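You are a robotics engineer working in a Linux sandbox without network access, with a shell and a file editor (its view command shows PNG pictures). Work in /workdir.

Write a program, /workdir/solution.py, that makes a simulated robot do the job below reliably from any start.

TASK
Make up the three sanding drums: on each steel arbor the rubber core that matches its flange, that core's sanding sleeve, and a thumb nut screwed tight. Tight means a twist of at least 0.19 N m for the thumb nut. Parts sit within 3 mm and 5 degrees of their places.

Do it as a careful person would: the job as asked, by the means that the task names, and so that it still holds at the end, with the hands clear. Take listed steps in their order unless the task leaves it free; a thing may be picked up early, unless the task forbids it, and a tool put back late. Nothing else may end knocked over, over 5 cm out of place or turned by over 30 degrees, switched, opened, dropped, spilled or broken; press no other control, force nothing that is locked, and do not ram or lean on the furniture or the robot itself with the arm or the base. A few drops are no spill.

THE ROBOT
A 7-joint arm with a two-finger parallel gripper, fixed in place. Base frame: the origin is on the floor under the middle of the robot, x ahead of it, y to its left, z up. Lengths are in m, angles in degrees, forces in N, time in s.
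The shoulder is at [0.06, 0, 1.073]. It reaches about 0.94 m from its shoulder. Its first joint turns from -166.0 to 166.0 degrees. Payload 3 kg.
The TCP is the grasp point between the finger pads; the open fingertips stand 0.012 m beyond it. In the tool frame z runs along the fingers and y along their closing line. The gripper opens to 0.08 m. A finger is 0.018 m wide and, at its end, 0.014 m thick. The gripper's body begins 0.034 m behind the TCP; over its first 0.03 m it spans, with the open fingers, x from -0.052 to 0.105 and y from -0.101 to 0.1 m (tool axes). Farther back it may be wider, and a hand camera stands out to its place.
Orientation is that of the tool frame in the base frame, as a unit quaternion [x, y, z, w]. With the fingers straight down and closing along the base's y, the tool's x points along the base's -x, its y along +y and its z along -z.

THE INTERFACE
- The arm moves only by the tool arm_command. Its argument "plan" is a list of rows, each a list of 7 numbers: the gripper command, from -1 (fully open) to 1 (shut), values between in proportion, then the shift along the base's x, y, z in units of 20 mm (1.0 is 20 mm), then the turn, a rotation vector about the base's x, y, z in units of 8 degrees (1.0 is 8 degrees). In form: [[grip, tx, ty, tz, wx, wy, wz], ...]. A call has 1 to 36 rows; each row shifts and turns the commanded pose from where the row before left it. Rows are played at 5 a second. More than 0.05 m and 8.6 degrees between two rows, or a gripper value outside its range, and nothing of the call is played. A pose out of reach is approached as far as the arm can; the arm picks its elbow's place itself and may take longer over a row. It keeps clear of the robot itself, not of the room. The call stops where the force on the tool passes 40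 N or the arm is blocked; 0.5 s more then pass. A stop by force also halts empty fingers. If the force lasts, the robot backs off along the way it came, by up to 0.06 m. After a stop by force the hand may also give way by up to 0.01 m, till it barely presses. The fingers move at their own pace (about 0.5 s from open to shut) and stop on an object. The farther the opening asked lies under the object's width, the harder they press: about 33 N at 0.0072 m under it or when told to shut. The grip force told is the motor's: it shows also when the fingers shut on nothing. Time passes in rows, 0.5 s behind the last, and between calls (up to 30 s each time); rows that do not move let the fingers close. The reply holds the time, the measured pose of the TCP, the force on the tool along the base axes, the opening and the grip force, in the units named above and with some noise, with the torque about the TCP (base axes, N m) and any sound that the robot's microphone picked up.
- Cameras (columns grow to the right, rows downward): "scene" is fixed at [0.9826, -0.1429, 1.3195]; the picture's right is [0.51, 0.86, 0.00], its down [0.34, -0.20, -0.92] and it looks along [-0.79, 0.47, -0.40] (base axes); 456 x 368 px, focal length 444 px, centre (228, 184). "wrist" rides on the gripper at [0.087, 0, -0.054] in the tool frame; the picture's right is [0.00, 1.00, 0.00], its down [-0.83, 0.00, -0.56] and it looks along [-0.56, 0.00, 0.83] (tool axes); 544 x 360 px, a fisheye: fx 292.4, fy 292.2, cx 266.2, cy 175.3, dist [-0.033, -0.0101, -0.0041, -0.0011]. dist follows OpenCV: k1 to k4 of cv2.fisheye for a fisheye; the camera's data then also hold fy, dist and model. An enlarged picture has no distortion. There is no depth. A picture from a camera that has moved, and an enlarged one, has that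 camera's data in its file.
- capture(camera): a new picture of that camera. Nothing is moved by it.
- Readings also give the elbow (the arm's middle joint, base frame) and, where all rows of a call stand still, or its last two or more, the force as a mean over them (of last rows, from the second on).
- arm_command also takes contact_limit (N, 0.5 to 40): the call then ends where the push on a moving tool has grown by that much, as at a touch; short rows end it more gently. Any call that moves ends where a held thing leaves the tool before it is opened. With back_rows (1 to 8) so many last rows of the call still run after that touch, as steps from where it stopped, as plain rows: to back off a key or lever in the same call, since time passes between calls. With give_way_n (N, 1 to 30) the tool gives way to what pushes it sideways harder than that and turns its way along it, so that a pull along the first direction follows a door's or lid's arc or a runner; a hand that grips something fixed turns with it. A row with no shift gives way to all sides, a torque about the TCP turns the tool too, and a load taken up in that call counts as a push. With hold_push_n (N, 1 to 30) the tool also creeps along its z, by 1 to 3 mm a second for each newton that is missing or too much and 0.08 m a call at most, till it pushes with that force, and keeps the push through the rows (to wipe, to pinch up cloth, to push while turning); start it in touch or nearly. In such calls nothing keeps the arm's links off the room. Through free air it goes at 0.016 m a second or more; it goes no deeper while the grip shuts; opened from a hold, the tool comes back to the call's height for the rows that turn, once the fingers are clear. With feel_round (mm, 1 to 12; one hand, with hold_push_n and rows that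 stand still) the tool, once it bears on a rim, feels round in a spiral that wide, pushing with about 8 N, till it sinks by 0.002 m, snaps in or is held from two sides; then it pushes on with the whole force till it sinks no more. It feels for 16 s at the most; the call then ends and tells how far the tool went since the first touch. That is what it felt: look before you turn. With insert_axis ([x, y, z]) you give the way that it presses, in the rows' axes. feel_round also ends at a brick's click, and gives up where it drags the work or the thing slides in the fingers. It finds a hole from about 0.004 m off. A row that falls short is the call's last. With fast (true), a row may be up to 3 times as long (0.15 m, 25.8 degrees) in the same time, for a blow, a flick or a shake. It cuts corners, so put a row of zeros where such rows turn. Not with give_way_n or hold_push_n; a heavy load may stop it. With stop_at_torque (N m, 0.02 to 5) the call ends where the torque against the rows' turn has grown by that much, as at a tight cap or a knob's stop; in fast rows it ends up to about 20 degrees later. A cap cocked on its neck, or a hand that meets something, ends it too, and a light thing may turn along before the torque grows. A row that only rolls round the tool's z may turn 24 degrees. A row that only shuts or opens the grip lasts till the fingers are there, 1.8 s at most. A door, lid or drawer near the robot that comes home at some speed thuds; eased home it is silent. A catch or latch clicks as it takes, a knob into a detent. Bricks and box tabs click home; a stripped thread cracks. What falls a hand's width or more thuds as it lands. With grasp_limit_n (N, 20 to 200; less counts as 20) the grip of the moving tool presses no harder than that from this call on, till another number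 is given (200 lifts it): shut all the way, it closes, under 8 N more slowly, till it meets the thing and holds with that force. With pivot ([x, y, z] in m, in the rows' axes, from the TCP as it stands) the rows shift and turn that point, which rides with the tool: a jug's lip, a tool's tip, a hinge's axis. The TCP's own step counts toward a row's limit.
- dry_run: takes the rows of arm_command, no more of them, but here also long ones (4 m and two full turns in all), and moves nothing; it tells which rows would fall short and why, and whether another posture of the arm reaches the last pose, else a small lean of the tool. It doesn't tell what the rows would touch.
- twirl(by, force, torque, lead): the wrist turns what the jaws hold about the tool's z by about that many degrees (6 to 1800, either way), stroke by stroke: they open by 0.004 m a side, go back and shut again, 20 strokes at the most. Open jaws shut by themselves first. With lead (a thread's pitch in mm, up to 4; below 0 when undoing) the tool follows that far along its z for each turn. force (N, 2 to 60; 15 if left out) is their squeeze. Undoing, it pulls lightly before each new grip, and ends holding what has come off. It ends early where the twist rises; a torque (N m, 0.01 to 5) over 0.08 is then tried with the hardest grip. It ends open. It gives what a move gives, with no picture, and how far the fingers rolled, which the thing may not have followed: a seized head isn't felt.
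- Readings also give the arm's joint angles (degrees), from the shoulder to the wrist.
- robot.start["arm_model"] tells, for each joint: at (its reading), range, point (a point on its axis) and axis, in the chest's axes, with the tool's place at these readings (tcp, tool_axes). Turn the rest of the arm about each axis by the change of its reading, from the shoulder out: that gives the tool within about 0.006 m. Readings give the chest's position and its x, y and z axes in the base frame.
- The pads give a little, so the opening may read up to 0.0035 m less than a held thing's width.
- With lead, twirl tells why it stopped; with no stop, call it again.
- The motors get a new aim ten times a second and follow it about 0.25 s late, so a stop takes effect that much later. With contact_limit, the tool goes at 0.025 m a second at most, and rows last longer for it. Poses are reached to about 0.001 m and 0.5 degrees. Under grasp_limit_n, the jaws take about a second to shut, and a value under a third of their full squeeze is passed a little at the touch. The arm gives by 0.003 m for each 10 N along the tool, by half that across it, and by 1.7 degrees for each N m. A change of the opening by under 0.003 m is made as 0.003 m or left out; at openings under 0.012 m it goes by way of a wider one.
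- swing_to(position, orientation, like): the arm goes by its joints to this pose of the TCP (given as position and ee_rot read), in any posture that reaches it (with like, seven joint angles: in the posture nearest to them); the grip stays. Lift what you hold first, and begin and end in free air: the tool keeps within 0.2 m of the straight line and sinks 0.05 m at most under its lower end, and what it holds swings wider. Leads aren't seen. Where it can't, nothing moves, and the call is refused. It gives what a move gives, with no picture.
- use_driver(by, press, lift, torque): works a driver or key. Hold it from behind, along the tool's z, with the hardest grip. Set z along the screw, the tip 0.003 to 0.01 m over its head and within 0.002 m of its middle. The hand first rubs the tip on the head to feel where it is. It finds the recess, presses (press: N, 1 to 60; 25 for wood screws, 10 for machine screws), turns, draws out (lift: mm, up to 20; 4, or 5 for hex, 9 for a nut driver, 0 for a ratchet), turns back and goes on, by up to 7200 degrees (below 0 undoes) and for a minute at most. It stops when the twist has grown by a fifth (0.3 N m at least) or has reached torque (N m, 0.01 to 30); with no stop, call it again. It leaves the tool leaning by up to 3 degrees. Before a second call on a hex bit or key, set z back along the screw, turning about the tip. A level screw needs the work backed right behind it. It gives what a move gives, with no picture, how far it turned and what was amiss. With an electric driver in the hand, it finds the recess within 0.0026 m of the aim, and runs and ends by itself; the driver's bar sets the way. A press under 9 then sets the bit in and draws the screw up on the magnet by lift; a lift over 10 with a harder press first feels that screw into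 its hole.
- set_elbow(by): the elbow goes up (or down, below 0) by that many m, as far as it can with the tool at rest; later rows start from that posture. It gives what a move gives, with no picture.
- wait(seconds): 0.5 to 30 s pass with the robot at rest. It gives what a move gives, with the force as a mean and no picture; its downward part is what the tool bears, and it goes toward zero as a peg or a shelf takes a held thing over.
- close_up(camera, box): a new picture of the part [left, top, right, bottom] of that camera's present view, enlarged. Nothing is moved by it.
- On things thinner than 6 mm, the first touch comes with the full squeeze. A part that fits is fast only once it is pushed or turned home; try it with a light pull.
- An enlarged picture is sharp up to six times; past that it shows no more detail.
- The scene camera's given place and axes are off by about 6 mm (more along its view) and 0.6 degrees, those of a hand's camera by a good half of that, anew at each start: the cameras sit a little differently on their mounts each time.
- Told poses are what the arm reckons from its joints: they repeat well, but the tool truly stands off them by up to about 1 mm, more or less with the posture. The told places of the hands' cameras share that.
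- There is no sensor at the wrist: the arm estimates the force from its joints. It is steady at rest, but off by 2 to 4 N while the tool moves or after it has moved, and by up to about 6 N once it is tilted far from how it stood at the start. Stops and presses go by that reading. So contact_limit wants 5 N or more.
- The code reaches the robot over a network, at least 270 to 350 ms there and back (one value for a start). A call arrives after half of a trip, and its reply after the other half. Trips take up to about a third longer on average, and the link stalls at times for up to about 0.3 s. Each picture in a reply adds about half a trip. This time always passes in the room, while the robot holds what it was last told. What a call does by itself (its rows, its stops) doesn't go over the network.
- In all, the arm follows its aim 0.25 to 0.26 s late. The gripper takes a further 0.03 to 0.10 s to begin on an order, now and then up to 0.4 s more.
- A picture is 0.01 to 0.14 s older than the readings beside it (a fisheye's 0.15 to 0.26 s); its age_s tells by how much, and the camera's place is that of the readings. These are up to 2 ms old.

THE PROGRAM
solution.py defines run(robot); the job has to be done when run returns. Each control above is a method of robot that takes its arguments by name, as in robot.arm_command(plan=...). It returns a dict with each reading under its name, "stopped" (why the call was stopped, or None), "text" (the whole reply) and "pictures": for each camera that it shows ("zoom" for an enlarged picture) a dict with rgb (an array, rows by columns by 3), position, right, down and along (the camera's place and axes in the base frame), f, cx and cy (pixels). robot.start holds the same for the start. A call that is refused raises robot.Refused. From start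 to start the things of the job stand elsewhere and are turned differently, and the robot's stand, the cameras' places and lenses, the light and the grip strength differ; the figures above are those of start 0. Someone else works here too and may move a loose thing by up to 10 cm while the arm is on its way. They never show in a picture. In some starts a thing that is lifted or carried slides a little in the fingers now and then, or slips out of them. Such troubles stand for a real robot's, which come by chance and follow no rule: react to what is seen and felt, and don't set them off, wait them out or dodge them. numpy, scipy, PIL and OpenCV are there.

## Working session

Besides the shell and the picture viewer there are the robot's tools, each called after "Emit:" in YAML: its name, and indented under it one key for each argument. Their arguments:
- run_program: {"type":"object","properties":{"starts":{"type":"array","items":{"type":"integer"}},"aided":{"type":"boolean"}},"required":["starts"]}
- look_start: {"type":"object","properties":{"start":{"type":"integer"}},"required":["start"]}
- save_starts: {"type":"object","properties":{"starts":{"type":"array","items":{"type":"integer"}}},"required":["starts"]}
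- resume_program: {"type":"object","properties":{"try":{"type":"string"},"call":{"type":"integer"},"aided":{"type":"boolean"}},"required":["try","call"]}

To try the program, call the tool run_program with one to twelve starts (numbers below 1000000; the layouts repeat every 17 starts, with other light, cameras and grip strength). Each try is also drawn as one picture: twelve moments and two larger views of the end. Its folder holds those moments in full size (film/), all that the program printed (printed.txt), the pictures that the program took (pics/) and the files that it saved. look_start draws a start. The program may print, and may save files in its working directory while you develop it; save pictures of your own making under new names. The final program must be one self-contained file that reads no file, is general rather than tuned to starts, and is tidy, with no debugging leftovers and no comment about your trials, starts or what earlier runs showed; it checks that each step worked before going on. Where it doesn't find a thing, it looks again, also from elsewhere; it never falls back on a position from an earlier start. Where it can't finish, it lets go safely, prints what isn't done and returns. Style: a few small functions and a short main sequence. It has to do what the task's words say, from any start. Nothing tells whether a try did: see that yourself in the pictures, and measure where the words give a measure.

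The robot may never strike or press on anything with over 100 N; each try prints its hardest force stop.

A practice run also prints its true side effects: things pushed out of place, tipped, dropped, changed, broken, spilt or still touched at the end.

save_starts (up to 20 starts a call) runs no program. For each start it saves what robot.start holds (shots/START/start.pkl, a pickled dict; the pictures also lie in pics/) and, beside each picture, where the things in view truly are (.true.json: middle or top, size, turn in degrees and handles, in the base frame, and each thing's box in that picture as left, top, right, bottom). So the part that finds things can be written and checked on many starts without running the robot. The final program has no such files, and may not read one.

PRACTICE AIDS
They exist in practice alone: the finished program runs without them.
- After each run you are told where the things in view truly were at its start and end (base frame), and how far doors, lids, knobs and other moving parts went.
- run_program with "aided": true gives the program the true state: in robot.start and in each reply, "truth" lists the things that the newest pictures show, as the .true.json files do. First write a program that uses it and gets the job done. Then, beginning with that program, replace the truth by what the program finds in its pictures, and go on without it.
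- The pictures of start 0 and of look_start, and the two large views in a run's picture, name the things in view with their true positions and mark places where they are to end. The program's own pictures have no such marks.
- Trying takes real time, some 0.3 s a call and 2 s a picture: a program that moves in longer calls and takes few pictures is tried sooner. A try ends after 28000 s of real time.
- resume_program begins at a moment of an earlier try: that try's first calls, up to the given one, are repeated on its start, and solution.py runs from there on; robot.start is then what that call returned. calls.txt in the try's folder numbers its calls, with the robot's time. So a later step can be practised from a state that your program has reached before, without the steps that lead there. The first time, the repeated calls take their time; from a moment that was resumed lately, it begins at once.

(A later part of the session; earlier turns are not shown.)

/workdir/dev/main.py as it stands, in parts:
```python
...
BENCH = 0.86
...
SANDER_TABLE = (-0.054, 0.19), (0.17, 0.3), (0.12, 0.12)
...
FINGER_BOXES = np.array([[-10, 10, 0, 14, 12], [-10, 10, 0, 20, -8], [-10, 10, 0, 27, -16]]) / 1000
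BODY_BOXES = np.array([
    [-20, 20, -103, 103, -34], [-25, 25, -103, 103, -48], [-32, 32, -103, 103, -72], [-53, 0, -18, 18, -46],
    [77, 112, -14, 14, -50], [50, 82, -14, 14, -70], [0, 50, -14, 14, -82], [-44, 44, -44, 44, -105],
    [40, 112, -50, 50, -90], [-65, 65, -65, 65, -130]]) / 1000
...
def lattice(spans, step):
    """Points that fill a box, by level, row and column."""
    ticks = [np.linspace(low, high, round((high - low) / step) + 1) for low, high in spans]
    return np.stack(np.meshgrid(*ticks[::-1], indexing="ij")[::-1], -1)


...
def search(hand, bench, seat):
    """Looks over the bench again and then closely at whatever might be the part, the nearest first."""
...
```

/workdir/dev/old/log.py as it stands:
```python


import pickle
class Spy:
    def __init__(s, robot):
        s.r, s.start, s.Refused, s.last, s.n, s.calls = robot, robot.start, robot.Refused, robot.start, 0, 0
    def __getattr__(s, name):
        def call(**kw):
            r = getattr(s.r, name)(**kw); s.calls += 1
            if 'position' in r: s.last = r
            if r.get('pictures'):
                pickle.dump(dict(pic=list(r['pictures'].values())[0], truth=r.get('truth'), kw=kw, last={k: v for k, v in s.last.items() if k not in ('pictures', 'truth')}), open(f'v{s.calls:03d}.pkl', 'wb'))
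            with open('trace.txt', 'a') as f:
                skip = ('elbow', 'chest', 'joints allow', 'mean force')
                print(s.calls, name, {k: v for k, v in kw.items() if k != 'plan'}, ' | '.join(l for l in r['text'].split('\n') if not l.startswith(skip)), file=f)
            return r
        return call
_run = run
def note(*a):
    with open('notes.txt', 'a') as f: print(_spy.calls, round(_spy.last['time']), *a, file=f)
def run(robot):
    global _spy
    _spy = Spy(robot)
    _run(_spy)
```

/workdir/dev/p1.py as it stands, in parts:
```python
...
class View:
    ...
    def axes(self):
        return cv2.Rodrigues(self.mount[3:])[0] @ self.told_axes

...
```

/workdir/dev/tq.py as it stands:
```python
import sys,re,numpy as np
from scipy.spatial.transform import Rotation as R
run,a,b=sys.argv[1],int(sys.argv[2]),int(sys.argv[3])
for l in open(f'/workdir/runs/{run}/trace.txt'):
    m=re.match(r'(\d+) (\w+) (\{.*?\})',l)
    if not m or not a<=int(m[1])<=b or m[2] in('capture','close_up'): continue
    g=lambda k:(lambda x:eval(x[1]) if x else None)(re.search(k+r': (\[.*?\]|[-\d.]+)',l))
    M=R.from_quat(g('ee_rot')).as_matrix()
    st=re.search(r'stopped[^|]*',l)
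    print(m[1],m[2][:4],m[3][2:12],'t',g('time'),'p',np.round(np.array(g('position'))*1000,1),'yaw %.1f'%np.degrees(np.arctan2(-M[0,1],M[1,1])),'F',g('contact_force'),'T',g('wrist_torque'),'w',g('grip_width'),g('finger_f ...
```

```bash
cd /workdir; grep "plan.*nut\|grip stopped\|close.*nut\|rack" runs/045_start1010/notes.txt | cut -c1-170; for n in $(grep "grip stopped" runs/045_start1010/notes.txt | cut -d' ' -f1); do python3 dev/tq.py 045_start1010 $n $n | cut -c1-160; done; echo; grep rack runs/043_start24/notes.txt | tail -1; python3 dev/tq.py 043_start24 359 366 | cut -c1-160; grep -A8 "^358" runs/043_start24/notes.txt | cut -c1-140
```

```text
26 35 rack 0.926 [186.4 -615.3 884.0 108.8 -614.9 884.0 20.2 -614.6 884.0] [0.7 1.4 -3.0 -4.4 -5.1 -3.0]
50 64 rack 0.817 [186.0 -614.6 884.0 108.8 -614.7 884.0 20.5 -614.9 884.0] [-0.1 0.5 -1.4 -3.3 -9.2 1.9]
201 353 plan -0.341 180 0 0 <nut25 [138.7 -546.4 868.0] tilt 0 err [0.7 -0.4 0.0] truetilt 0> askew 0
204 361 close 0.867 <nut25 [139.2 -547.2 868.0] tilt 0 err [1.2 -1.2 0.0] truetilt 0> [0.5 -0.8 0.0]
220 394 close 0.805 <nut25 [184.6 -614.6 949.5] tilt 0 err [-0.4 -0.6 0.5] truetilt 0> [-1.4 -0.0 0.0]
278 645 plan -7.01 24 -31 0.0215 <nut25 [16.7 -769.2 868.0] tilt 0 err [0.7 -1.2 0.0] truetilt 0> askew 0
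281 654 close 0.794 <nut25 [15.5 -768.2 868.0] tilt 0 err [-0.5 -0.2 0.0] truetilt 0> [-1.2 1.0 0.0]
282 661 grip stopped [-4.4 12.3 25.9]
342 754 plan -12.2 24 -28 0.0215 <nut25 [16.6 -768.7 867.2] tilt 0 err [0.6 -0.7 -0.8] truetilt 0> askew 0
345 763 close 0.725 <nut25 [16.6 -769.1 867.2] tilt 0 err [0.6 -1.1 -0.8] truetilt 0> [-0.0 -0.4 0.0]
346 770 grip stopped [-6.1 16.7 32.7]
406 864 plan -16.6 24 -28 0.0215 <nut25 [16.3 -768.7 867.0] tilt 0 err [0.3 -0.7 -1.0] truetilt 0> askew 0
409 874 close 0.717 <nut25 [16.5 -769.4 867.0] tilt 0 err [0.5 -1.4 -1.0] truetilt 0> [0.2 -0.7 0.0]
410 880 grip stopped [-5.9 17.3 34.0]
470 976 plan -20 -114 50 0 <nut25 [16.5 -768.7 867.2] tilt 0 err [0.5 -0.7 -0.8] truetilt 0> askew 0
473 987 close 0.665 <nut25 [16.2 -769.0 867.2] tilt 0 err [0.2 -1.0 -0.8] truetilt 0> [-0.3 -0.3 0.0]
474 996 grip stopped [-23.2 11.8 19.9]
534 1094 plan -20.7 27 -31 0.0215 <nut25 [16.5 -768.7 867.4] tilt 0 err [0.5 -0.7 -0.6] truetilt 0> askew 0
537 1103 close 0.743 <nut25 [16.1 -769.0 867.4] tilt 0 err [0.1 -1.0 -0.6] truetilt 0> [-0.4 -0.4 0.0]
538 1110 grip stopped [-7.2 14.8 27.9]
542 1117 plan -0.179 -27 0 0 <nut25 [205.6 -537.1 868.0] tilt 0 err [0.6 -0.1 0.0] truetilt 0> askew 0
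545 1121 close 0.85 <nut25 [205.8 -537.2 868.0] tilt 0 err [0.8 -0.2 0.0] truetilt 0> [0.2 -0.0 0.0]
561 1153 close 0.72 <nut25 [19.5 -614.1 949.5] tilt 0 err [-0.5 -0.1 0.5] truetilt 0> [-1.0 0.7 0.0]
282 arm_ contact_li t 660.6 p [ -10.3 -760.1  904.8] yaw -69.1 F [-0.8, 2.6, 0.9] T [-0.1, 0.01, 0.07] w 0.0798 0.0 j7 -61.4 stopped in row 27: the force on the
346 arm_ contact_li t 769.5 p [ -10.8 -757.   910.7] yaw -69.3 F [-1.2, 1.5, 1.2] T [0.02, -0.04, -0.02] w 0.0798 0.0 j7 -48.8 stopped in row 25: the force on t
410 arm_ contact_li t 879.9 p [ -10.7 -756.6  911.8] yaw -69.7 F [-2.1, 0.1, 1.5] T [0.02, -0.11, 0.0] w 0.0798 0.1 j7 -49.3 stopped in row 25: the force on the
474 arm_ contact_li t 996.0 p [ -11.8 -754.7  897.7] yaw 153.0 F [-1.5, -2.5, 2.3] T [0.38, 0.0, 0.24] w 0.037 0.0 j7 64.9 stopped in row 36: the force on the t
538 arm_ contact_li t 1109.9 p [ -12.2 -759.6  906.2] yaw -66.2 F [-0.2, 1.0, 0.9] T [-0.02, -0.09, -0.21] w 0.08 0.1 j7 -61.3 stopped in row 27: the force on t

50 65 rack 0.769 [184.7 -614.7 884.0 107.4 -614.6 884.0 19.2 -614.6 884.0] [2.5 3.1 -2.4 1.3 -4.8 -2.6]
359 arm_  t 770.6 p [ -33.5 -699.1 1009.8] yaw -69.2 F [-1.3, -0.9, 0.3] T [0.02, 0.12, 0.09] w 0.0796 0.1 j7 -55.3 
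360 wait seconds':  t 771.9 p [ -34.8 -698.6 1009.5] yaw -69.3 F [-1.0, -1.4, -0.5] T [0.15, -0.01, 0.07] w 0.0796 0.0 j7 -55.4 
362 arm_ contact_li t 778.6 p [ -10.3 -764.1  892.9] yaw -69.4 F [-0.4, 0.6, -0.1] T [-0.01, 0.15, 0.07] w 0.0796 0.0 j7 -56.7 
363 arm_ contact_li t 780.5 p [  -6.1 -771.8  879.6] yaw -69.4 F [-1.4, -1.2, -0.4] T [0.04, 0.08, 0.13] w 0.0796 0.1 j7 -56.8 
364 arm_ grasp_limi t 782.4 p [  -6.1 -771.7  879.7] yaw -69.4 F [-1.4, -1.4, -0.1] T [0.02, 0.1, 0.14] w 0.0237 35.1 j7 -56.8 
365 arm_  t 785.4 p [ -44.7 -668.4 1060.5] yaw -69.3 F [-0.5, -1.0, 0.0] T [0.16, 0.07, 0.12] w 0.0237 34.6 j7 -55.0 
366 arm_  t 787.4 p [ 104.3 -612.3 1060.9] yaw -46.6 F [-0.6, -0.4, -1.0] T [-0.11, 0.07, -0.01] w 0.0237 35.1 j7 -69.0 
358 763 plan -6.83 24 -31 0.0215 <nut25 [14.8 -768.7 868.0] tilt 0 err [-0.2 -0.7 0.0] truetilt 0> askew 0
361 772 close 0.772 <nut25 [14.4 -767.6 868.0] tilt 0 err [-0.6 0.4 0.0] truetilt 0> [-0.4 1.1 0.0]
364 782 grip 0.0237 35.1 [0.9 0.1 0.8]
368 794 lower 39 -31.2 [-0.2 0.1 0.1] None
369 799 feel [-0.3 0.2 0.1] it sank and bears again, or is held from two sides ['chest axes: [[1.0, 0.0, 0.0], [0.0, 1.0, 0.0], [0.0, 0.0, 1
374 805 confirm 0.762 <nut25 [106.7 -614.0 949.4] tilt 0 err [-1.3 -0.0 0.4] truetilt 0> [-0.7 0.6 -0.1]
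377 809 close 0.771 <nut25 [106.1 -614.8 949.5] tilt 0 err [-1.9 -0.8 0.5] truetilt 0> [-1.3 -0.2 0.0]
380 815 grip 0.0242 35.7 [0.4 0.3 -0.1]
381 815 twirl from 9/30
```

View /workdir/runs/044_start1010/film/07_1179s.png

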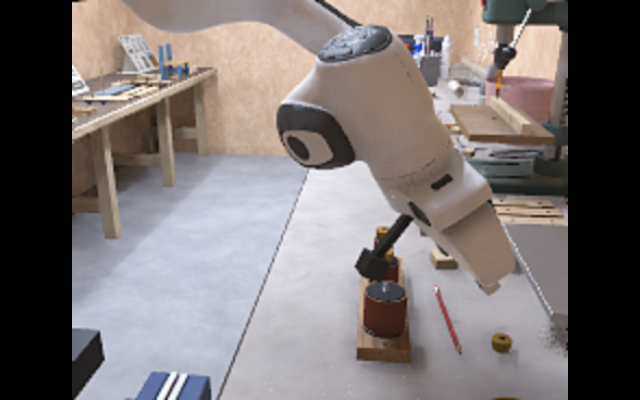

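```bash
cd /workdir/dev; cat data.py | head -60; cat t_plan.py; cat > t_stop.py <<'E'
import re,sys,numpy as np
src=''.join(l for l in open('main.py') if not l.rstrip().endswith('#dev'))
import types; M=types.ModuleType('m'); sys.modules['m']=M; exec(src,M.__dict__); globals().update({k:v for k,v in M.__dict__.items() if not k.startswith('__')})
mid=np.array([0.1077,-0.614,BENCH]); axes=np.array([[-1,0,0],[0,-1,0],[0,0,1.]])
table=mid+lattice(SANDER_TABLE,0.001).reshape(-1,3)@axes
def pose(run,n):
    l=[l for l in open(f'../runs/{run}/trace.txt') if l.startswith(f'{n} ')][0]
    g=lambda k:np.array(eval(re.search(k+r': (\[.*?\])',l)[1]))
    return g('position'),Rotation.from_quat(g('ee_rot')),g('contact_force'),float(re.search(r'grip_width: ([\d.]+)',l)[1]),g('joint angles')
for run,n in [('045_start1010',n) for n in (282,346,410,474,538)]+[('043_start24',362),('043_start24',363)]:
    p,t,F,w,J=pose(run,n)
    boxes=np.vstack([BODY_BOXES,FINGER_BOXES+[0,0,w/2,w/2,0]]).T
    loc=(table-p)@t.as_matrix(); x,y,z=loc.T[...,None]
    g=np.max([boxes[0]-x,x-boxes[1],boxes[2]-abs(y),abs(y)-boxes[3],z-boxes[4]],0)
    print(run,n,F,J)
    for b in np.argsort(g.min(0))[:3]:
        i=g[:,b].argmin(); print('   box',b,'gap %.1f'%(g[i,b]*1000),'local',np.round(loc[i]*1000),'table',np.round((table[i]-mid)@axes.T*1000))
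E
python3 t_stop.py
```

```text
import pickle,glob,cv2,numpy as np,sys,re,time
np.set_printoptions(precision=2,suppress=True,linewidth=170)
def source():
    import types
    m=types.ModuleType('m'); sys.modules['m']=m; g=m.__dict__
    exec(open('/workdir/dev/main.py').read()+'\nDEV={}\n'+open('/workdir/dev/log.py').read(),g)
    class S: truth=None
    g['_spy']=S; g['note']=lambda *a: print(*map(g['fmt'],a)); g['dump']=lambda **k:0
    return {k:v for k,v in g.items() if not k.startswith('__')}
G=source(); globals().update(G)
def pics(run):
    return {int(re.search(r'v(\d+)\.pkl',f)[1]):f for f in glob.glob(run+'/v*.pkl')}
def views_of(run,calls):
    cal=pickle.load(open(run+'/cal.pkl','rb')); P=pics(run); V=[]
    for c in calls:
        d=pickle.load(open(P[c],'rb')); v=View(d['pic'],np.array(d['last']['position']),cal['mount']); v.truth=d['truth']; v.last=d['last']; V.append(v)
    G['_spy'].truth=[t for v in V for t in v.truth or []]
    return V
def last_views(run,end=99999,n=15):
    return views_of(run,sorted(c for c in pics(run) if c<=end)[-n:])
def bench_of(run,views):
    cal=pickle.load(open(run+'/cal.pkl','rb')); m=sys.modules['m']
    m.find_rack=lambda h: cal['flanges']; m.survey=lambda *a: views
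    class H: mount=cal['mount']
    return Bench(H)
RUNS=sorted(glob.glob('/workdir/runs/015_*'))
def crop(view,parts,half=None,tone=None,size=270):
    px=view.project(parts[0].outline(view.eye)); c=px.mean(0); half=half or np.abs(px-c).max()*1.5
    s=size/(2*half); M=np.float32([[s,0,size/2-s*c[0]],[0,s,size/2-s*c[1]]])
    im=np.ascontiguousarray(view.picture['rgb'][...,::-1])
    if tone is not None:
        t=np.nan_to_num(view.logs@tone); t=t-np.median(t); im=cv2.cvtColor(np.uint8(np.clip(60+t*300,0,255)),cv2.COLOR_GRAY2BGR)
    im=cv2.warpAffine(im,M,(size,size),flags=cv2.INTER_CUBIC)
    for p,col in zip(parts,[(0,255,0),(255,0,255),(255,255,0)]):
        for q in view.project(p.outline(view.eye)): cv2.circle(im,tuple(np.int32((q-c)*s+size/2).tolist()),1,col,-1)
    return im
def sheet(ims,cols,name='/tmp/m.png'):
    ims=list(ims)
    while len(ims)%cols: ims.append(ims[0]*0)
    cv2.imwrite(name,np.vstack([np.hstack(ims[i:i+cols]) for i in range(0,len(ims),cols)]))
from data import *
m=sys.modules['m']; m.note=lambda *a:0
runs=RUNS+['/workdir/runs/021_start%d'%i for i in (0,5,8)]
for d in runs[int(sys.argv[1])::2]:
    C=[c for c,f in sorted(pics(d).items()) if c<100 and 'box' not in pickle.load(open(f,'rb'))['kw']]
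    V=views_of(d,C[1:16]); b=bench_of(d,V); out=[]; t0=time.time()
    for kind in KINDS:
        for size in range(3):
            seat=b.seat(kind,size)
            p=next((p for p in b.loose if (p.kind,p.radius)==(kind,seat.radius)),None)
            if not p: out.append('MISSING'); continue
            b.loose.remove(p); got=[]; m.note=lambda *a: got.append(a)
            plan_grasp(b,p,seat); m.note=lambda *a:0
            g=got[0]; out.append('%.1f(%d,%d%s)'%(g[1],g[2],g[3],'s' if g[4] else '')); b.fitted.append(seat)
    print(d[-7:],*out,'%.0fs'%(time.time()-t0))
045_start1010 282 [-0.8  2.6  0.9] [-91.3  39.7  -4.4  93.9  43.   23.2 -61.4]
   box 3 gap 1.7 local [-55. -20. -55.] table [130. 170. 120.]
   box 2 gap 6.0 local [-36. -76. -66.] table [190. 170. 120.]
   box 1 gap 11.3 local [-36. -76. -66.] table [190. 170. 120.]
045_start1010 346 [-1.2  1.5  1.2] [-99.4  38.6   4.4  94.9  25.5  23.1 -48.8]
   box 3 gap -0.5 local [-52. -18. -50.] table [127. 170. 120.]
   box 1 gap 7.8 local [-33. -76. -61.] table [190. 170. 120.]
   box 2 gap 11.0 local [-33. -76. -61.] table [190. 170. 120.]
045_start1010 410 [-2.1  0.1  1.5] [-97.6  38.4   2.3  94.7  27.4  24.  -49.3]
   box 3 gap -0.7 local [-52. -17. -50.] table [127. 170. 120.]
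   box 1 gap 8.0 local [-33. -76. -60.] table [190. 170. 120.]
   box 2 gap 12.0 local [-33. -76. -60.] table [190. 170. 120.]
045_start1010 474 [-1.5 -2.5  2.3] [-101.1   47.2   -4.3   80.3   64.5   60.1   64.9]
   box 2 gap -0.4 local [ 32.  58. -91.] table [190. 170. 120.]
   box 8 gap 4.4 local [ 36.  54. -86.] table [183. 170. 120.]
   box 1 gap 6.6 local [ 32.  58. -91.] table [190. 170. 120.]
045_start1010 538 [-0.2  1.   0.9] [-97.9  39.4   2.6  94.1  36.9  23.1 -61.3]
   box 3 gap 1.2 local [-54. -19. -53.] table [130. 170. 120.]
   box 2 gap 5.6 local [-34. -74. -66.] table [190. 170. 120.]
   box 1 gap 8.7 local [-34. -74. -66.] table [190. 170. 120.]
043_start24 362 [-0.4  0.6 -0.1] [-96.1  41.3   1.4  93.4  35.5  20.6 -56.7]
   box 3 gap 3.4 local [-56. -21. -68.] table [132. 170. 120.]
   box 2 gap 6.7 local [-39. -75. -78.] table [190. 170. 120.]
   box 1 gap 13.7 local [-39. -75. -78.] table [190. 170. 120.]
043_start24 363 [-1.4 -1.2 -0.4] [-96.2  43.9   2.   91.   35.8  20.2 -56.8]
   box 3 gap 3.3 local [-56. -21. -83.] table [132. 170. 120.]
   box 2 gap 6.8 local [-39. -76. -94.] table [190. 170. 120.]
   box 1 gap 13.8 local [-39. -76. -94.] table [190. 170. 120.]
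```

```bash
cd /workdir; ls; ls dev; wc -l dev/main.py; sed -n 1,330p dev/main.py
```

```text
__pycache__
dev
pics
runs
shots
solution.py
start0
base.py
build.sh
data.py
ed.py
fit0.py
joints.py
log.py
main.py
mont.py
old
p1.py
p2.py
p3.py
p4.py
r1.py
reach.py
t1.py
t_dir.py
t_dir2.py
t_plan.py
t_plan2.py
t_post.py
t_stop.py
t_v.py
tq.py
turns.py
tw.sh
x1.py
x2.py
x3_head.py
949 dev/main.py
"""Makes up three sanding drums: a core, its sleeve and a tight thumb nut on each arbor of the rack.

Lengths are in metres and angles in degrees. The hand's attitude is a pair (yaw, lean): its fingers always close
along a level line, and a lean above zero raises the camera.
"""
from contextlib import suppress
from dataclasses import dataclass, replace
from itertools import product

import cv2
import numpy as np
from scipy import ndimage
from scipy.spatial import ConvexHull, KDTree
from scipy.spatial.transform import Rotation

UP = np.array([0.0, 0.0, 1.0])
SHOULDER = np.array([0.06, 0.0, 1.073])
BENCH = 0.86
TALL = BENCH + 0.1  # only the vice and the sander are higher
HOVER = BENCH + 0.15
STEP = 0.003

# The rack and what is fixed to the bench with it, measured from the middle flange: along the rack, back and up.
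SIZES = "small", "medium", "large"
FLANGE_TOP = BENCH + 0.024
FLANGE_RADII = 0.016, 0.022, 0.028
FLANGE_SHIFTS = -0.0775, 0, 0.0885
ARBOR = 0.058
BOARD = (-0.119, 0.135), (-0.033, 0.033), (0.021, 0.021)
SANDER_TABLE = (-0.054, 0.19), (0.17, 0.3), (0.12, 0.12)
SANDER_DISC = (-0.06, 0.2), (0.3, 0.3), (0.12, 0.27)
WORK_AREA = (-0.54, 0.48), (-0.222, 0.3), (0, 0)

# The thumb nut's thread.
PITCH = 0.00125
THREAD = 0.0075
TIGHT = 0.3  # N m; well over the 0.19 that is needed, since the reading is noisy
PRESS = 0.0045  # the arm gives this far under a push of about 9 N

# The hand as boxes in tool axes that run on backward: x from and to, |y| from and to, z of the front.
FINGER_BOXES = np.array([[-10, 10, 0, 14, 12], [-10, 10, 0, 20, -8], [-10, 10, 0, 27, -16]]) / 1000
BODY_BOXES = np.array([
    [-20, 20, -103, 103, -34], [-25, 25, -103, 103, -48], [-32, 32, -103, 103, -72], [-53, 0, -18, 18, -46],
    [77, 112, -14, 14, -50], [50, 82, -14, 14, -70], [0, 50, -14, 14, -82], [-44, 44, -44, 44, -105],
    [40, 112, -50, 50, -90], [-65, 65, -65, 65, -130]]) / 1000
OPEN = 0.08
PAD = 0.007
YAWS = range(-114, 211, 3)
LEANS = 0, -10, 10, -15, 15, -20, 20, -25, 25, -28, -31, 30, 40, 45, 50
SWEEP = 0.0215  # in a tight place a nut is met off centre, and one finger sweeps it this far to the middle


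class Trouble(Exception):
    """A step did not go as planned."""


# ---------------------------------------------------------------- geometry

def best(scored):
    return max(scored, key=lambda entry: entry[0])


def ranked(scored):
    return [thing for _, thing in sorted(scored, key=lambda entry: -entry[0])]


def unit(vector):
    return vector / np.linalg.norm(vector, axis=-1, keepdims=True)


def heading(angle):
    angle = np.radians(angle)
    return np.stack([np.cos(angle), np.sin(angle), np.zeros_like(angle)], -1)


def apart(points, point):
    """Distance as seen from above."""
    return np.linalg.norm((points - point)[..., :2], axis=-1)


def at_height(point, z):
    return np.array([point[0], point[1], z])


def polar(point):
    """Bearing and distance from the shoulder."""
    x, y, _ = point - SHOULDER
    return np.degrees(np.arctan2(y, x)), np.hypot(x, y)


def around_robot(bearing, distance, z):
    return at_height(SHOULDER + distance * heading(bearing), z)


def attitude(yaw, lean):
    return Rotation.from_euler("ZY", [yaw, 180 + lean], degrees=True)


def frame_round(axis):
    first = unit(np.cross(axis, [0.6, 0.5, 0.62]))
    return np.array([first, np.cross(axis, first), axis])


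def lattice(spans, step):
    """Points that fill a box, by level, row and column."""
    ticks = [np.linspace(low, high, round((high - low) / step) + 1) for low, high in spans]
    return np.stack(np.meshgrid(*ticks[::-1], indexing="ij")[::-1], -1)


def square(half):
    return lattice([(-half, half), (-half, half), (0, 0)], STEP)[0]


CIRCLE = heading(np.arange(0, 360, 6))


# ---------------------------------------------------------------- the parts

@dataclass(frozen=True)
class Kind:
    name: str
    radii: tuple  # by size
    profile: tuple  # rims: height over the middle, inset from the radius
    tone: tuple  # the mix of log colours in which it stands out
    shades: tuple  # least and most of its brightness, red over green and green over blue
    grip: float  # height of the grip over the middle
    squeeze: float


CORE = Kind("core", (0.013, 0.019, 0.025), ((-0.025, 0.0018), (-0.0232, 0), (0.0232, 0), (0.025, 0.0018)),
            (-0.5, 0, 0), ((-3, -0.14, -0.22), (-0.4, 0.06, 0.04)), 0.008, 20)
SLEEVE = Kind("sleeve", (0.016, 0.022, 0.028), ((-0.0245, 0), (0.0245, 0)),
              (1.4, -0.7, -0.7), ((-3, 0.25, -0.03), (-0.35, 0.6, 0.25)), 0.008, 20)
NUT = Kind("nut", (0.0123,) * 3, ((-0.008, 0.0023), (-0.003, 0), (0.008, 0)),
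           (0, 1, -1), ((-2, -0.15, 0.36), (0.6, 0.4, 1.3)), 0.002, 200)
KINDS = CORE, SLEEVE, NUT


@dataclass(eq=False)
class Part:
    """A part in the base frame, or in the tool frame while it is held. The axis points to its top."""
    kind: Kind
    radius: float
    centre: np.ndarray
    axis: np.ndarray

    @property
    def width(self):
        """How far it holds the fingers apart."""
        return 2 * self.radius * np.hypot(*self.axis[::2]) + 2 * half_height(self.kind) * abs(self.axis[1])

    @property
    def opening(self):
        return min(self.width + 0.012, OPEN)

    @property
    def bottom(self):
        return self.rims()[:, 2].min()

    def rims(self):
        rings = [(self.radius - inset) * CIRCLE + level * UP for level, inset in self.kind.profile]
        return self.centre + np.vstack(rings) @ frame_round(self.axis)

    def outline(self, eye):
        frame = frame_round(unit(self.centre - eye))
        rims = (self.rims() - eye) @ frame.T
        sides = ConvexHull(rims[:, :2] / rims[:, 2:] * np.linalg.norm(self.centre - eye)).equations
        return self.centre + CIRCLE / (CIRCLE @ sides.T / -sides[:, 2]).max(1, keepdims=True) @ frame


def half_height(kind):
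    return kind.profile[-1][0]


# ---------------------------------------------------------------- the robot

class View:
    """A wrist picture. All views share one mount: the camera's place on the hand and the error of its axes."""

    def __init__(self, picture, tcp, mount):
        self.picture, self.tcp, self.mount = picture, tcp, mount
        self.told_axes = np.array([picture[axis] for axis in ("right", "down", "along")])
        self.logs = np.log(cv2.GaussianBlur(picture["rgb"].astype(np.float32), (0, 0), 0.8) + 12)
        if "dist" in picture:
            rows, columns = np.indices(self.logs.shape[:2])
            right, down = (columns - picture["cx"]) / picture["f"], (rows - picture["cy"]) / picture["f"]
            fingers = (down > 0.2) & (abs(right) > 0.26) | (down > 0.5)
            self.logs[fingers | (np.hypot(right, down) > 0.95)] = np.nan

    @property
    def eye(self):
        return self.tcp + self.mount[:3] @ self.told_axes

    def project(self, points):
        lens, axes = self.picture, cv2.Rodrigues(self.mount[3:])[0] @ self.told_axes
        x, y, z = np.moveaxis((points - self.eye) @ axes.T, -1, 0)
        if "dist" in lens:
            off_axis = np.hypot(x, y) + 1e-12
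            angle = np.arctan2(off_axis, z)
            scale = angle * np.polyval([*lens["dist"][::-1], 1], angle ** 2) / off_axis
        else:
            scale = 1 / np.maximum(z, 1e-3)
        return np.stack([lens["cx"] + lens["f"] * x * scale,
                         lens["cy"] + lens.get("fy", lens["f"]) * y * scale], -1) - 0.5


class Hand:
    """Moves the arm in arcs round the robot, and keeps its latest readings."""

    def __init__(self, robot):
        self.robot, self.now, self.opening = robot, robot.start, OPEN
        picture = robot.start["pictures"]["wrist"]
        offset = picture["position"] - self.place
        self.mount = np.array([picture[axis] @ offset for axis in ("right", "down", "along")] + [0, 0, 0])

    @property
    def place(self):
        return np.array(self.now["position"])

    @property
    def turn(self):
        return Rotation.from_quat(self.now["ee_rot"])

    @property
    def angles(self):
        across, closing, forward = self.turn.as_matrix().T
        lowest = polar(self.place)[0] - self.now["joint angles"][6] - 180
        yaw = np.degrees(np.arctan2(-closing[0], closing[1]))
        return (yaw - lowest) % 360 + lowest, np.degrees(np.arctan2(across[2], -forward[2]))

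    def grips(self, held):
        least = 2 * min(held.radius, half_height(held.kind)) if held.axis[1] else held.width
        return least - 0.0045 < self.now["grip_width"] < held.width + 0.002

    def play(self, steps, **options):
        """Plays steps of shift and turn. Gives the reason if they were stopped."""
        grip = 1 - 2 * self.opening / OPEN
        rows = [[grip, *map(float, np.divide(step, [0.02] * 3 + [8] * 3))] for step in steps]
        for first in range(0, len(rows), 36):
            self.now = self.robot.arm_command(plan=rows[first:first + 36], **options)
            if self.now["stopped"]:
                return self.now["stopped"]

    def steps_to(self, place, angles, pace):
        start = np.array([*polar(self.place), self.place[2], *self.angles])
        end = np.array([*polar(place), place[2], *angles])
        bearing, out, rise, yaw, lean = end - start
        length = np.linalg.norm([np.radians(bearing) * max(start[1], end[1]), out, rise])
        count = int(max(length / pace, np.hypot(yaw, lean) / 7.5)) + 1
        steps, here, turn = [], self.place, self.turn
        for point in np.linspace(start, end, count + 1)[1:]:
            there, turned = around_robot(*point[:3]), attitude(*point[3:])
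            steps.append([*(there - here), *(turned * turn.inv()).as_rotvec(degrees=True)])
            here, turn = there, turned
        return steps

    def move(self, place, angles, pace=0.04):
        """Goes as far toward that pose as the arm can."""
        if stop := self.play(self.steps_to(place, angles, pace)):
            raise Trouble(stop)

    def reach(self, place, angles, pace=0.04):
        self.move(place, angles, pace)
        if len(self.steps_to(place, angles, 0.012)) > 1:
            raise Trouble("the arm did not get where it had to")

    def recentre(self, bearing):
        """Goes high over the bench, and there puts the arm back in its plain posture, out of which it drifts."""
        place, angles = around_robot(bearing, 0.48, BENCH + 0.32), (bearing, 15)
        self.move(place, angles)
        self.now = self.robot.swing_to(position=place.tolist(), orientation=attitude(*angles).as_quat().tolist(),
                                       like=[float(bearing), 0, 0, 105, 0, 95, 0])

    def creep(self, place, angles):
        """Goes slowly, and no farther than the first touch. Gives the reason if it stopped short."""
        for share, pace in ((0.88, 0.005), (1, 0.003)):
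            steps = self.steps_to(self.place + share * (place - self.place), angles, pace)
            if stop := self.play(steps, contact_limit=8):
                return stop

    def withdraw(self, height):
        self.reach(backed_off(self.place, self.turn, max(height, self.place[2])), self.angles, 0.02)

    def jaws(self, opening, **options):
        self.opening = opening
        self.play(np.zeros((3, 6)), **options)

    def rest(self):
        self.now = self.robot.wait(seconds=0.5)

    def look(self):
        self.rest()
        return View(self.robot.capture(camera="wrist")["pictures"]["wrist"], self.place, self.mount)

    def zoom(self, point, radius):
        self.rest()
        lens = dict(self.robot.start["pictures"]["wrist"])
        for axis in ("right", "down", "along"):
            lens[axis] = (self.turn * Rotation.from_quat(self.robot.start["ee_rot"]).inv()).apply(lens[axis])
        wide = View(lens, self.place, self.mount)
        half = max(45, lens["f"] * radius / np.linalg.norm(point - wide.eye))
        size = np.array(lens["rgb"].shape[1::-1])
        middle = np.clip(wide.project(point), 0, size)
        box = np.clip([middle - half, middle + half], 0, size).astype(int).ravel().tolist()
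        return View(self.robot.close_up(camera="wrist", box=box)["pictures"]["zoom"], self.place, self.mount)


def backed_off(tcp, turn, height):
    """The point of that height on the tool's axis."""
    forward = turn.apply(UP)
    return tcp + forward * (height - tcp[2]) / forward[2]


# ---------------------------------------------------------------- outlines in pictures

def sample(image, pixels):
    return cv2.remap(image, pixels.astype(np.float32), None, cv2.INTER_LINEAR, borderValue=(np.nan,) * 4)


def find_edges(view, tone, outline, reach):
    """Where the tone falls most steeply across a closed outline: pixels, normals per metre, contrast."""
    pixels = view.project(outline)
    tangent = np.roll(pixels, -1, 0) - np.roll(pixels, 1, 0)
    normal = tangent[:, ::-1] * [1, -1] / (np.linalg.norm(tangent, axis=1, keepdims=True) + 1e-9)
    normal *= np.sign((normal * (pixels - pixels.mean(0))).sum())
    scale = view.picture["f"] / np.linalg.norm(outline.mean(0) - view.eye)
    span = max(reach * scale, 2) + 2
    offsets = np.arange(-span, span, 0.25)
    profile = sample(view.logs, pixels[:, None] + offsets[:, None] * normal[:, None])
    falls = np.nan_to_num(profile[:, :-12] - profile[:, 12:])
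```

```bash
cd /workdir; sed -n 330,660p dev/main.py
```

```text
    falls = np.nan_to_num(profile[:, :-12] - profile[:, 12:])
    steepest = (falls @ tone).argmax(1)
    fall = falls[np.arange(len(pixels)), steepest]
    bleed = -fall.mean(1)  # blur shifts an edge toward its darker side
    return pixels + (offsets[steepest + 6] + bleed)[:, None] * normal, normal / scale, fall @ tone


def fit_outlines(outlines, values, spread, tone, reaches):
    """Adjusts values till outlines(values), pairs of view and outline, lie on edges. Also gives the share that does."""
    def misses(change):
        drawn = [view.project(outline) for view, outline in outlines(values + change * spread)]
        return np.concatenate([((pixels - found) * normal).sum(1) for pixels, (found, normal, _) in zip(drawn, edges)])

    change = np.zeros(len(values))
    for reach in reaches:
        edges = [find_edges(view, tone, outline, reach) for view, outline in outlines(values + change * spread)]
        clear = np.clip(np.concatenate([edge[2] for edge in edges]) / 0.08 - 0.5, 0, 1)
        miss = misses(change)
        slopes = np.transpose([(misses(change + nudge) - miss) * 1e3 for nudge in np.eye(len(values)) / 1e3])
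        step = 0 * change
        for tolerance in reach * np.geomspace(1, 0.2, 8):
            weighted = slopes.T * clear / (1 + ((miss + slopes @ step) / tolerance) ** 2) ** 2 / (2 * tolerance) ** 2
            step = -np.linalg.solve(weighted @ slopes + np.eye(len(values)), weighted @ miss + change)
        change += step
    return np.mean(clear * np.exp(-(misses(change) / (reaches[-1] / 2)) ** 2)), values + change * spread


def fit_part(part, views, reaches, shifts, tilts=()):
    """Fits the part to its edges by the shifts and tilts allowed. Also gives the share of its outline that is seen."""
    def moved(values):
        turn = Rotation.from_rotvec(values[len(shifts):] @ np.reshape(tilts, (-1, 3)))
        return replace(part, centre=part.centre + values[:len(shifts)] @ shifts, axis=turn.apply(part.axis))

    def outlines(values):
        trial = moved(values)
        return [(view, trial.outline(view.eye)) for view in views]

    support, values = fit_outlines(outlines, np.zeros(len(shifts) + len(tilts)), 1, part.kind.tone, reaches)
    return support, moved(values)


def seek(part, views, shifts):
    """Moves the part by the shift that gives its outline the most contrast. Also gives that contrast, up to 1."""
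    shifts, scores = shifts.reshape(-1, 1, 3), 0
    for view in views:
        outline = part.outline(view.eye)
        inner, outer = (sample(view.logs, view.project(outline + shifts + side * unit(outline - part.centre)))
                        for side in (-0.003, 0.002))
        scores += np.nan_to_num(np.tanh((inner - outer) @ part.kind.tone / 0.15)).mean(1) / len(views)
    return scores.max(), replace(part, centre=part.centre + shifts[scores.argmax(), 0])


# ---------------------------------------------------------------- finding the rack

def spot_rack(view):
    """The best match for a wooden board with three steel flanges: its score and the flanges."""
    grid, patch, matches = at_height(view.tcp, FLANGE_TOP) + square(0.48), square(0.144), []
    warmth = sample(view.logs[..., 0] - view.logs[..., 2], view.project(grid))
    warmth = np.nan_to_num(warmth, nan=np.nanmedian(warmth))
    for angle in range(0, 360, 3):
        along, back = patch @ heading(angle), patch @ heading(angle + 90)
        outside = np.max([BOARD[0][0] - along, along - BOARD[0][1], abs(back) - BOARD[1][1]], 0)
        flanges, wood = np.outer(FLANGE_SHIFTS, heading(angle)), outside < 0
        for flange, radius in zip(flanges, FLANGE_RADII):
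            wood &= apart(patch, flange) > radius
        match = cv2.matchTemplate(warmth, np.float32(wood), cv2.TM_CCOEFF_NORMED, mask=np.float32(outside < 0.008))
        _, score, _, (column, row) = cv2.minMaxLoc(np.where(abs(match) < 1, match, 0))
        matches.append((score, grid[row + len(patch) // 2, column + len(patch) // 2] + flanges))
    return best(matches)


def fit_flanges(mount, views, flanges):
    """Fits the flanges, and with them the camera's mount, to pairs of size and view."""
    def placed(values):
        mount[:] = values[6:]
        return np.c_[values[:6].reshape(3, 2), [FLANGE_TOP] * 3]

    def outlines(values):
        return [(view, placed(values)[size] + FLANGE_RADII[size] * CIRCLE) for size, view in views]

    support, values = fit_outlines(outlines, np.r_[flanges[:, :2].ravel(), mount], np.repeat([0.01, 0.005], 6),
                                   (-1, 0, 1), (0.012, 0.008, 0.004, 0.002, 0.001))
    return support, placed(values)


def measure_rack(hand, flanges):
    """Measures the flanges from three sides, far and then near. Gives None where they are not borne out."""
    views, mount = [], hand.mount.copy()
    for height, stops in ((0.24, ((1, -80), (1, 40), (1, 160))), (0.095, ((2, 160), (1, 120), (0, 40), (1, -80)))):
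        for over, yaw in stops:
            hand.move(flanges[over] + height * UP, (polar(flanges[1])[0] + yaw, 0))
            views += [(size, hand.zoom(flanges[size], 0.045)) for size in range(3) if abs(size - over) < 2]
        support, flanges = fit_flanges(hand.mount, views, flanges)
        note("rack", support, flanges * 1000, (hand.mount - mount) * 1000)  #dev
        if support < 0.4:
            hand.mount[:] = mount
            return None
    return flanges


def find_rack(hand):
    """Looks for the rack where the scene camera is aimed, and then to both sides of that."""
    scene = hand.robot.start["pictures"]["scene"]
    ray = scene["along"] + 0.17 * scene["down"]
    bearing, _ = polar(scene["position"] + ray * (BENCH - scene["position"][2]) / ray[2])
    hand.recentre(bearing)
    for aside, distance in product((0, 30, -30, 60, -60), (0.48, 0.62)):
        hand.move(around_robot(bearing + aside, distance, BENCH + 0.32), (bearing + aside, 15))
        score, flanges = spot_rack(hand.look())
        note("spot", score)  #dev
        if score > 0.55 and (flanges := measure_rack(hand, flanges)) is not None:
            return flanges
    raise Trouble("the rack with the arbors was not found")


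# ---------------------------------------------------------------- finding the parts and what stands round them

def survey(hand, middle, stops):
    """Pictures from three arcs over the rack; the outer arc looks back toward the robot."""
    bearing, distance = polar(middle)
    distance = np.clip(distance, 0.44, 0.62)
    bearings, views = bearing + np.degrees(np.linspace(-0.3, 0.3, stops) / distance), []
    hand.opening = OPEN
    hand.recentre(bearing)
    for out, yaw, lean in ((0.09, 165, 25), (0.05, 0, 10), (-0.1, 0, 10)):
        for bearing in bearings:
            hand.move(around_robot(bearing, distance + out, BENCH + 0.3), (bearing + yaw, lean))
            views.append(hand.look())
        bearings = bearings[::-1]
    return views


def coloured(view, kind, known):
    """Which pixels have this kind's colour, but for those of its parts that are known."""
    shades = (view.logs - np.nanmedian(view.logs[::4, ::4], (0, 1))) @ [[1 / 3, 1, 0], [1 / 3, -1, 1], [1 / 3, 0, -1]]
    mask = np.float32(np.all((shades > kind.shades[0]) & (shades < kind.shades[1]), -1))
    for part in known:
        if part.kind is kind:
            cv2.fillConvexPoly(mask, np.int32(view.project(1.15 * part.outline(view.eye) - 0.15 * part.centre)), 0)
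    return mask + 0 * view.logs[..., 0]


def colour_spots(masks, grid, heights, radius):
    """The places over the grid that many of the views show in that colour, each after its share of the views."""
    shares = []
    for height in heights:
        votes = np.array([sample(mask, view.project(grid + height * UP)) for view, mask in masks.items()])
        share = np.nansum(votes, 0) / np.maximum(np.isfinite(votes).sum(0), 2)
        shares.append(ndimage.gaussian_filter(share, 0.6 * radius / STEP))
    share, spots = np.max(shares, 0), grid + np.take(heights, np.argmax(shares, 0))[..., None] * UP
    peaks = (share == ndimage.maximum_filter(share, 7)) & (share > 0.12)
    return zip(share[peaks], spots[peaks])


def colour_share(part, masks):
    """How much of the part's wall has its colour."""
    normals = CIRCLE @ frame_round(part.axis)
    wall = part.centre + (part.radius - 0.0025) * normals
    hits = np.array([sample(mask, view.project(wall[None]))[0] for view, mask in masks.items()])
    facing = np.array([(unit(view.eye - wall) * normals).sum(1).clip(0) ** 2 for view in masks])
    return np.nansum(hits * facing) / (facing[np.isfinite(hits)].sum() + 1e-6)


def standing_parts(kind, views, grid):
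    """The parts of one kind that stand on the bench."""
    masks, found, parts = {view: coloured(view, kind, []) for view in views}, [], []
    for _, spot in colour_spots(masks, grid, [half_height(kind)], kind.radii[1]):
        near = ranked((-apart(view.eye, spot), view) for view in views
                      if np.isfinite(sample(view.logs, view.project(spot + 0.02 * CIRCLE[None]))).all())[:6]
        if len(near) > 1:
            score, part = best(seek(Part(kind, radius, spot, UP), near, square(0.024)) for radius in set(kind.radii))
            if score > 0.55 and colour_share(part, masks) > 0.3:
                found.append((score, fit_part(part, near, (0.004, 0.004), 0.01 * np.eye(3)[:2])[1]))
    note(kind.name, *[x for s, p in sorted(found, key=lambda f: -f[0]) for x in (s, p)])  #dev
    for part in ranked(found):
        wanted = sum(other.radius == part.radius for other in parts) < kind.radii.count(part.radius)
        if wanted and all(apart(part.centre, other.centre) > 0.015 for other in parts):
            parts.append(part)
    return parts


def taper(nut, views):
    """By how much the nut looks wider at its top than at its collar."""
    signs = np.array([[[-1, 1], [1, 1]], [[-1, -1], [1, -1]]])
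    tones = []
    for view in views:
        corners = nut.centre + signs @ [0.0114 * unit(np.cross(nut.axis, nut.centre - view.eye)), 0.0062 * nut.axis]
        top, collar = sample(view.logs, view.project(corners)) @ NUT.tone
        tones.append(top - collar)
    return np.nan_to_num(tones).mean()


def posture(part, views):
    """How a part near that place stands, lies or leans. Also gives the share of its outline that is seen."""
    def fitted(trial):
        return fit_part(trial, views, (0.006, 0.004, 0.002, 0.001, 0.001), 0.005 * np.eye(3),
                        0.3 * frame_round(trial.axis)[:2])

    def rated(support, trial):
        aloft = min(abs(trial.bottom - BENCH), 0.004)
        return support - 40 * aloft + (taper(trial, views) / 2 if trial.kind is NUT else 0), trial

    axes = [UP] + [attitude(yaw, tilt).apply(-UP) for tilt in (30, 60, 90) for yaw in range(0, 360, 30)]
    shifts = lattice([(-0.016, 0.016), (-0.016, 0.016), (-0.016, 0.044)], 0.004)
    trials = ranked(seek(replace(part, axis=axis), views, shifts) for axis in axes)[:6]
    trials = ranked(rated(*fitted(replace(trial, axis=way * trial.axis))) for trial in trials for way in (1, -1))
    support, part = fitted(trials[0])
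    note("   posture", support, part)  #dev
    axis = part.axis if part.kind is NUT or part.axis[2] > 0 else -part.axis
    return support, replace(part, axis=axis if -0.9 < axis[2] < 0.99 else axis.round())


def inspect(hand, bench, part):
    """Measures a part from three sides."""
    over, views = at_height(bench.clear_of_sander(part.centre), HOVER), []
    for yaw in (-70, 45, 160):
        hand.move(over, (polar(over)[0] + yaw, 0))
        views.append(hand.zoom(part.centre + 0.015 * UP, part.radius + 0.05))
    return posture(part, views)


def look_closely(hand, part):
    """Where exactly the part under the hand is."""
    views = [hand.zoom(part.centre, part.radius + 0.04)]
    support, found = best(fit_part(guess, views, (0.004, 0.002, 0.001), 0.01 * np.eye(3)[:2])
                          for guess in (part, seek(part, views, square(0.015))[1]))
    note("close", support, found, (found.centre - part.centre) * 1000)  #dev
    if support < 0.35:
        raise Trouble(f"the {part.kind.name} is no longer where it was")
    return found


def agreement(views, grid):
    """How well the fine detail of the views matches, were it lying at the grid's points."""
    total = power = count = 0
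    for view in views:
        flat = sample(view.logs[..., 0], view.project(grid))
        detail = flat - cv2.GaussianBlur(flat, (5, 5), 0)
        count += np.isfinite(detail)
        detail = np.nan_to_num(detail)
        detail /= np.sqrt(cv2.GaussianBlur(detail ** 2, (7, 7), 0) + 0.012 ** 2)
        total, power = total + detail, power + detail ** 2
    return cv2.GaussianBlur((total ** 2 - power) / (count * (count - 1) + 6), (0, 0), 1.5)


def relief(views, grid):
    """Points on the edges of whatever stands on the bench."""
    heights = np.arange(0, 0.17, 0.004)
    scores = np.array([agreement(views, grid + height * UP) for height in heights])
    likely = (scores == ndimage.maximum_filter1d(scores, 9, axis=0)) & (scores > 0.2)
    levels, rows, columns = np.nonzero(likely)
    points, scores, votes = grid[rows, columns] + np.outer(heights[levels], UP), scores[likely], 0
    for view in views:
        top = np.zeros(view.logs.shape[:2])
        pixels = tuple(np.clip(view.project(points)[:, ::-1], 0, np.subtract(top.shape, 1)).astype(int).T)
        np.maximum.at(top, pixels, scores)
        votes += np.isfinite(view.logs[pixels][:, 0]) * np.sign(scores - 0.75 * ndimage.maximum_filter(top, 3)[pixels])
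    return points[(votes > 1) & (levels > 0)]


class Bench:
    """What is known of the bench: the rack, the loose and the fitted parts, and the clutter round them."""

    def __init__(self, hand):
        self.flanges = find_rack(hand)
        along = unit(self.flanges[2] - self.flanges[0])
        self.middle, self.axes = at_height(self.flanges[1], BENCH), np.array([along, np.cross(UP, along), UP])
        self.grid = self.middle + lattice(WORK_AREA, STEP)[0] @ self.axes
        views = survey(hand, self.middle, 5)
        self.loose = [part for kind in KINDS for part in standing_parts(kind, views, self.grid)]
        self.fitted, self.failed_turns = [], []
        self.review(views)
        dump(flanges=self.flanges, mount=hand.mount)  #dev

    def seat(self, kind, size):
        foot = self.flanges[size] + (kind is NUT) * 2 * half_height(CORE) * UP
        return Part(kind, kind.radii[size], foot + half_height(kind) * UP, UP)

    def clear_of_sander(self, point):
        return point - max((point - self.middle) @ self.axes[1] - 0.13, 0) * self.axes[1]

    def known_points(self):
        fixtures = np.vstack([lattice(spans, 0.007).reshape(-1, 3) for spans in (BOARD, SANDER_TABLE, SANDER_DISC)])
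        tips = [flange + ARBOR * UP + 0.004 * CIRCLE[::3] for flange in self.flanges]
        rims = [part.rims() for part in self.loose + self.fitted]
        return np.vstack([self.middle + fixtures @ self.axes, *tips, *rims])

    def review(self, views):
        """Forgets the loose parts that are no longer where they were, and maps the clutter."""
        masks = {kind: {view: coloured(view, kind, []) for view in views} for kind in KINDS}
        note("still", *[colour_share(part, masks[part.kind]) for part in self.loose])  #dev
        self.loose = [part for part in self.loose if colour_share(part, masks[part.kind]) > 0.3]
        points = relief(views, self.grid)
        gaps, _ = KDTree(self.known_points()[:, :2]).query(points[:, :2])
        self.clutter = points[gaps > 0.01]
        for part in self.loose + self.fitted:
            self.account_for(part)

    def account_for(self, part):
        """Takes the part's own edges out of the clutter."""
        sides = ConvexHull(part.rims()[:, :2]).equations
        outside = (self.clutter[:, :2] @ sides[:, :2].T + sides[:, 2]).max(1) > 0.008
        self.clutter = self.clutter[outside | (self.clutter[:, 2] > TALL)]

    def obstacles(self, near, reach):
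        """The points round a place that the hand must not meet, and how sure each is."""
        known = self.known_points()
        points, weights = np.vstack([known, self.clutter]), np.repeat([1, 0.2], [len(known), len(self.clutter)])
        return points[apart(points, near) < reach], weights[apart(points, near) < reach]

    def free_spots(self):
        """Places beside the rack with the most room round them."""
        spots = self.middle + lattice([(-0.24, 0.24), (-0.12, 0.09), (0, 0)], 0.03).reshape(-1, 3) @ self.axes
        room, _ = KDTree(self.obstacles(self.middle, 1)[0][:, :2]).query(spots[:, :2], [3])
        return spots[np.argsort(-room[:, 0])[:12]]


# ---------------------------------------------------------------- planning

def wrist_place(tcp, axes):
    flange = tcp - 0.207 * axes[:, 2]
    return flange + 0.088 * unit(axes[:, :2] @ ((SHOULDER - flange) @ axes[:, :2]))


def risk(obstacles, tcp, turn, opening, sweep=0):
    """Rates how hard the hand would meet things, or the ends of its reach, on its way along its axis to that pose."""
    (points, weights), axes = obstacles, turn.as_matrix()
    boxes = np.vstack([BODY_BOXES, FINGER_BOXES + [0, 0, opening / 2, opening / 2 + abs(sweep), 0]]).T
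    wrists = np.array([wrist_place(place, axes) for place in (tcp, backed_off(tcp, turn, HOVER + 0.02))])
    stretch = np.linalg.norm(wrists - SHOULDER, axis=1)
    local = (points - tcp) @ axes
```

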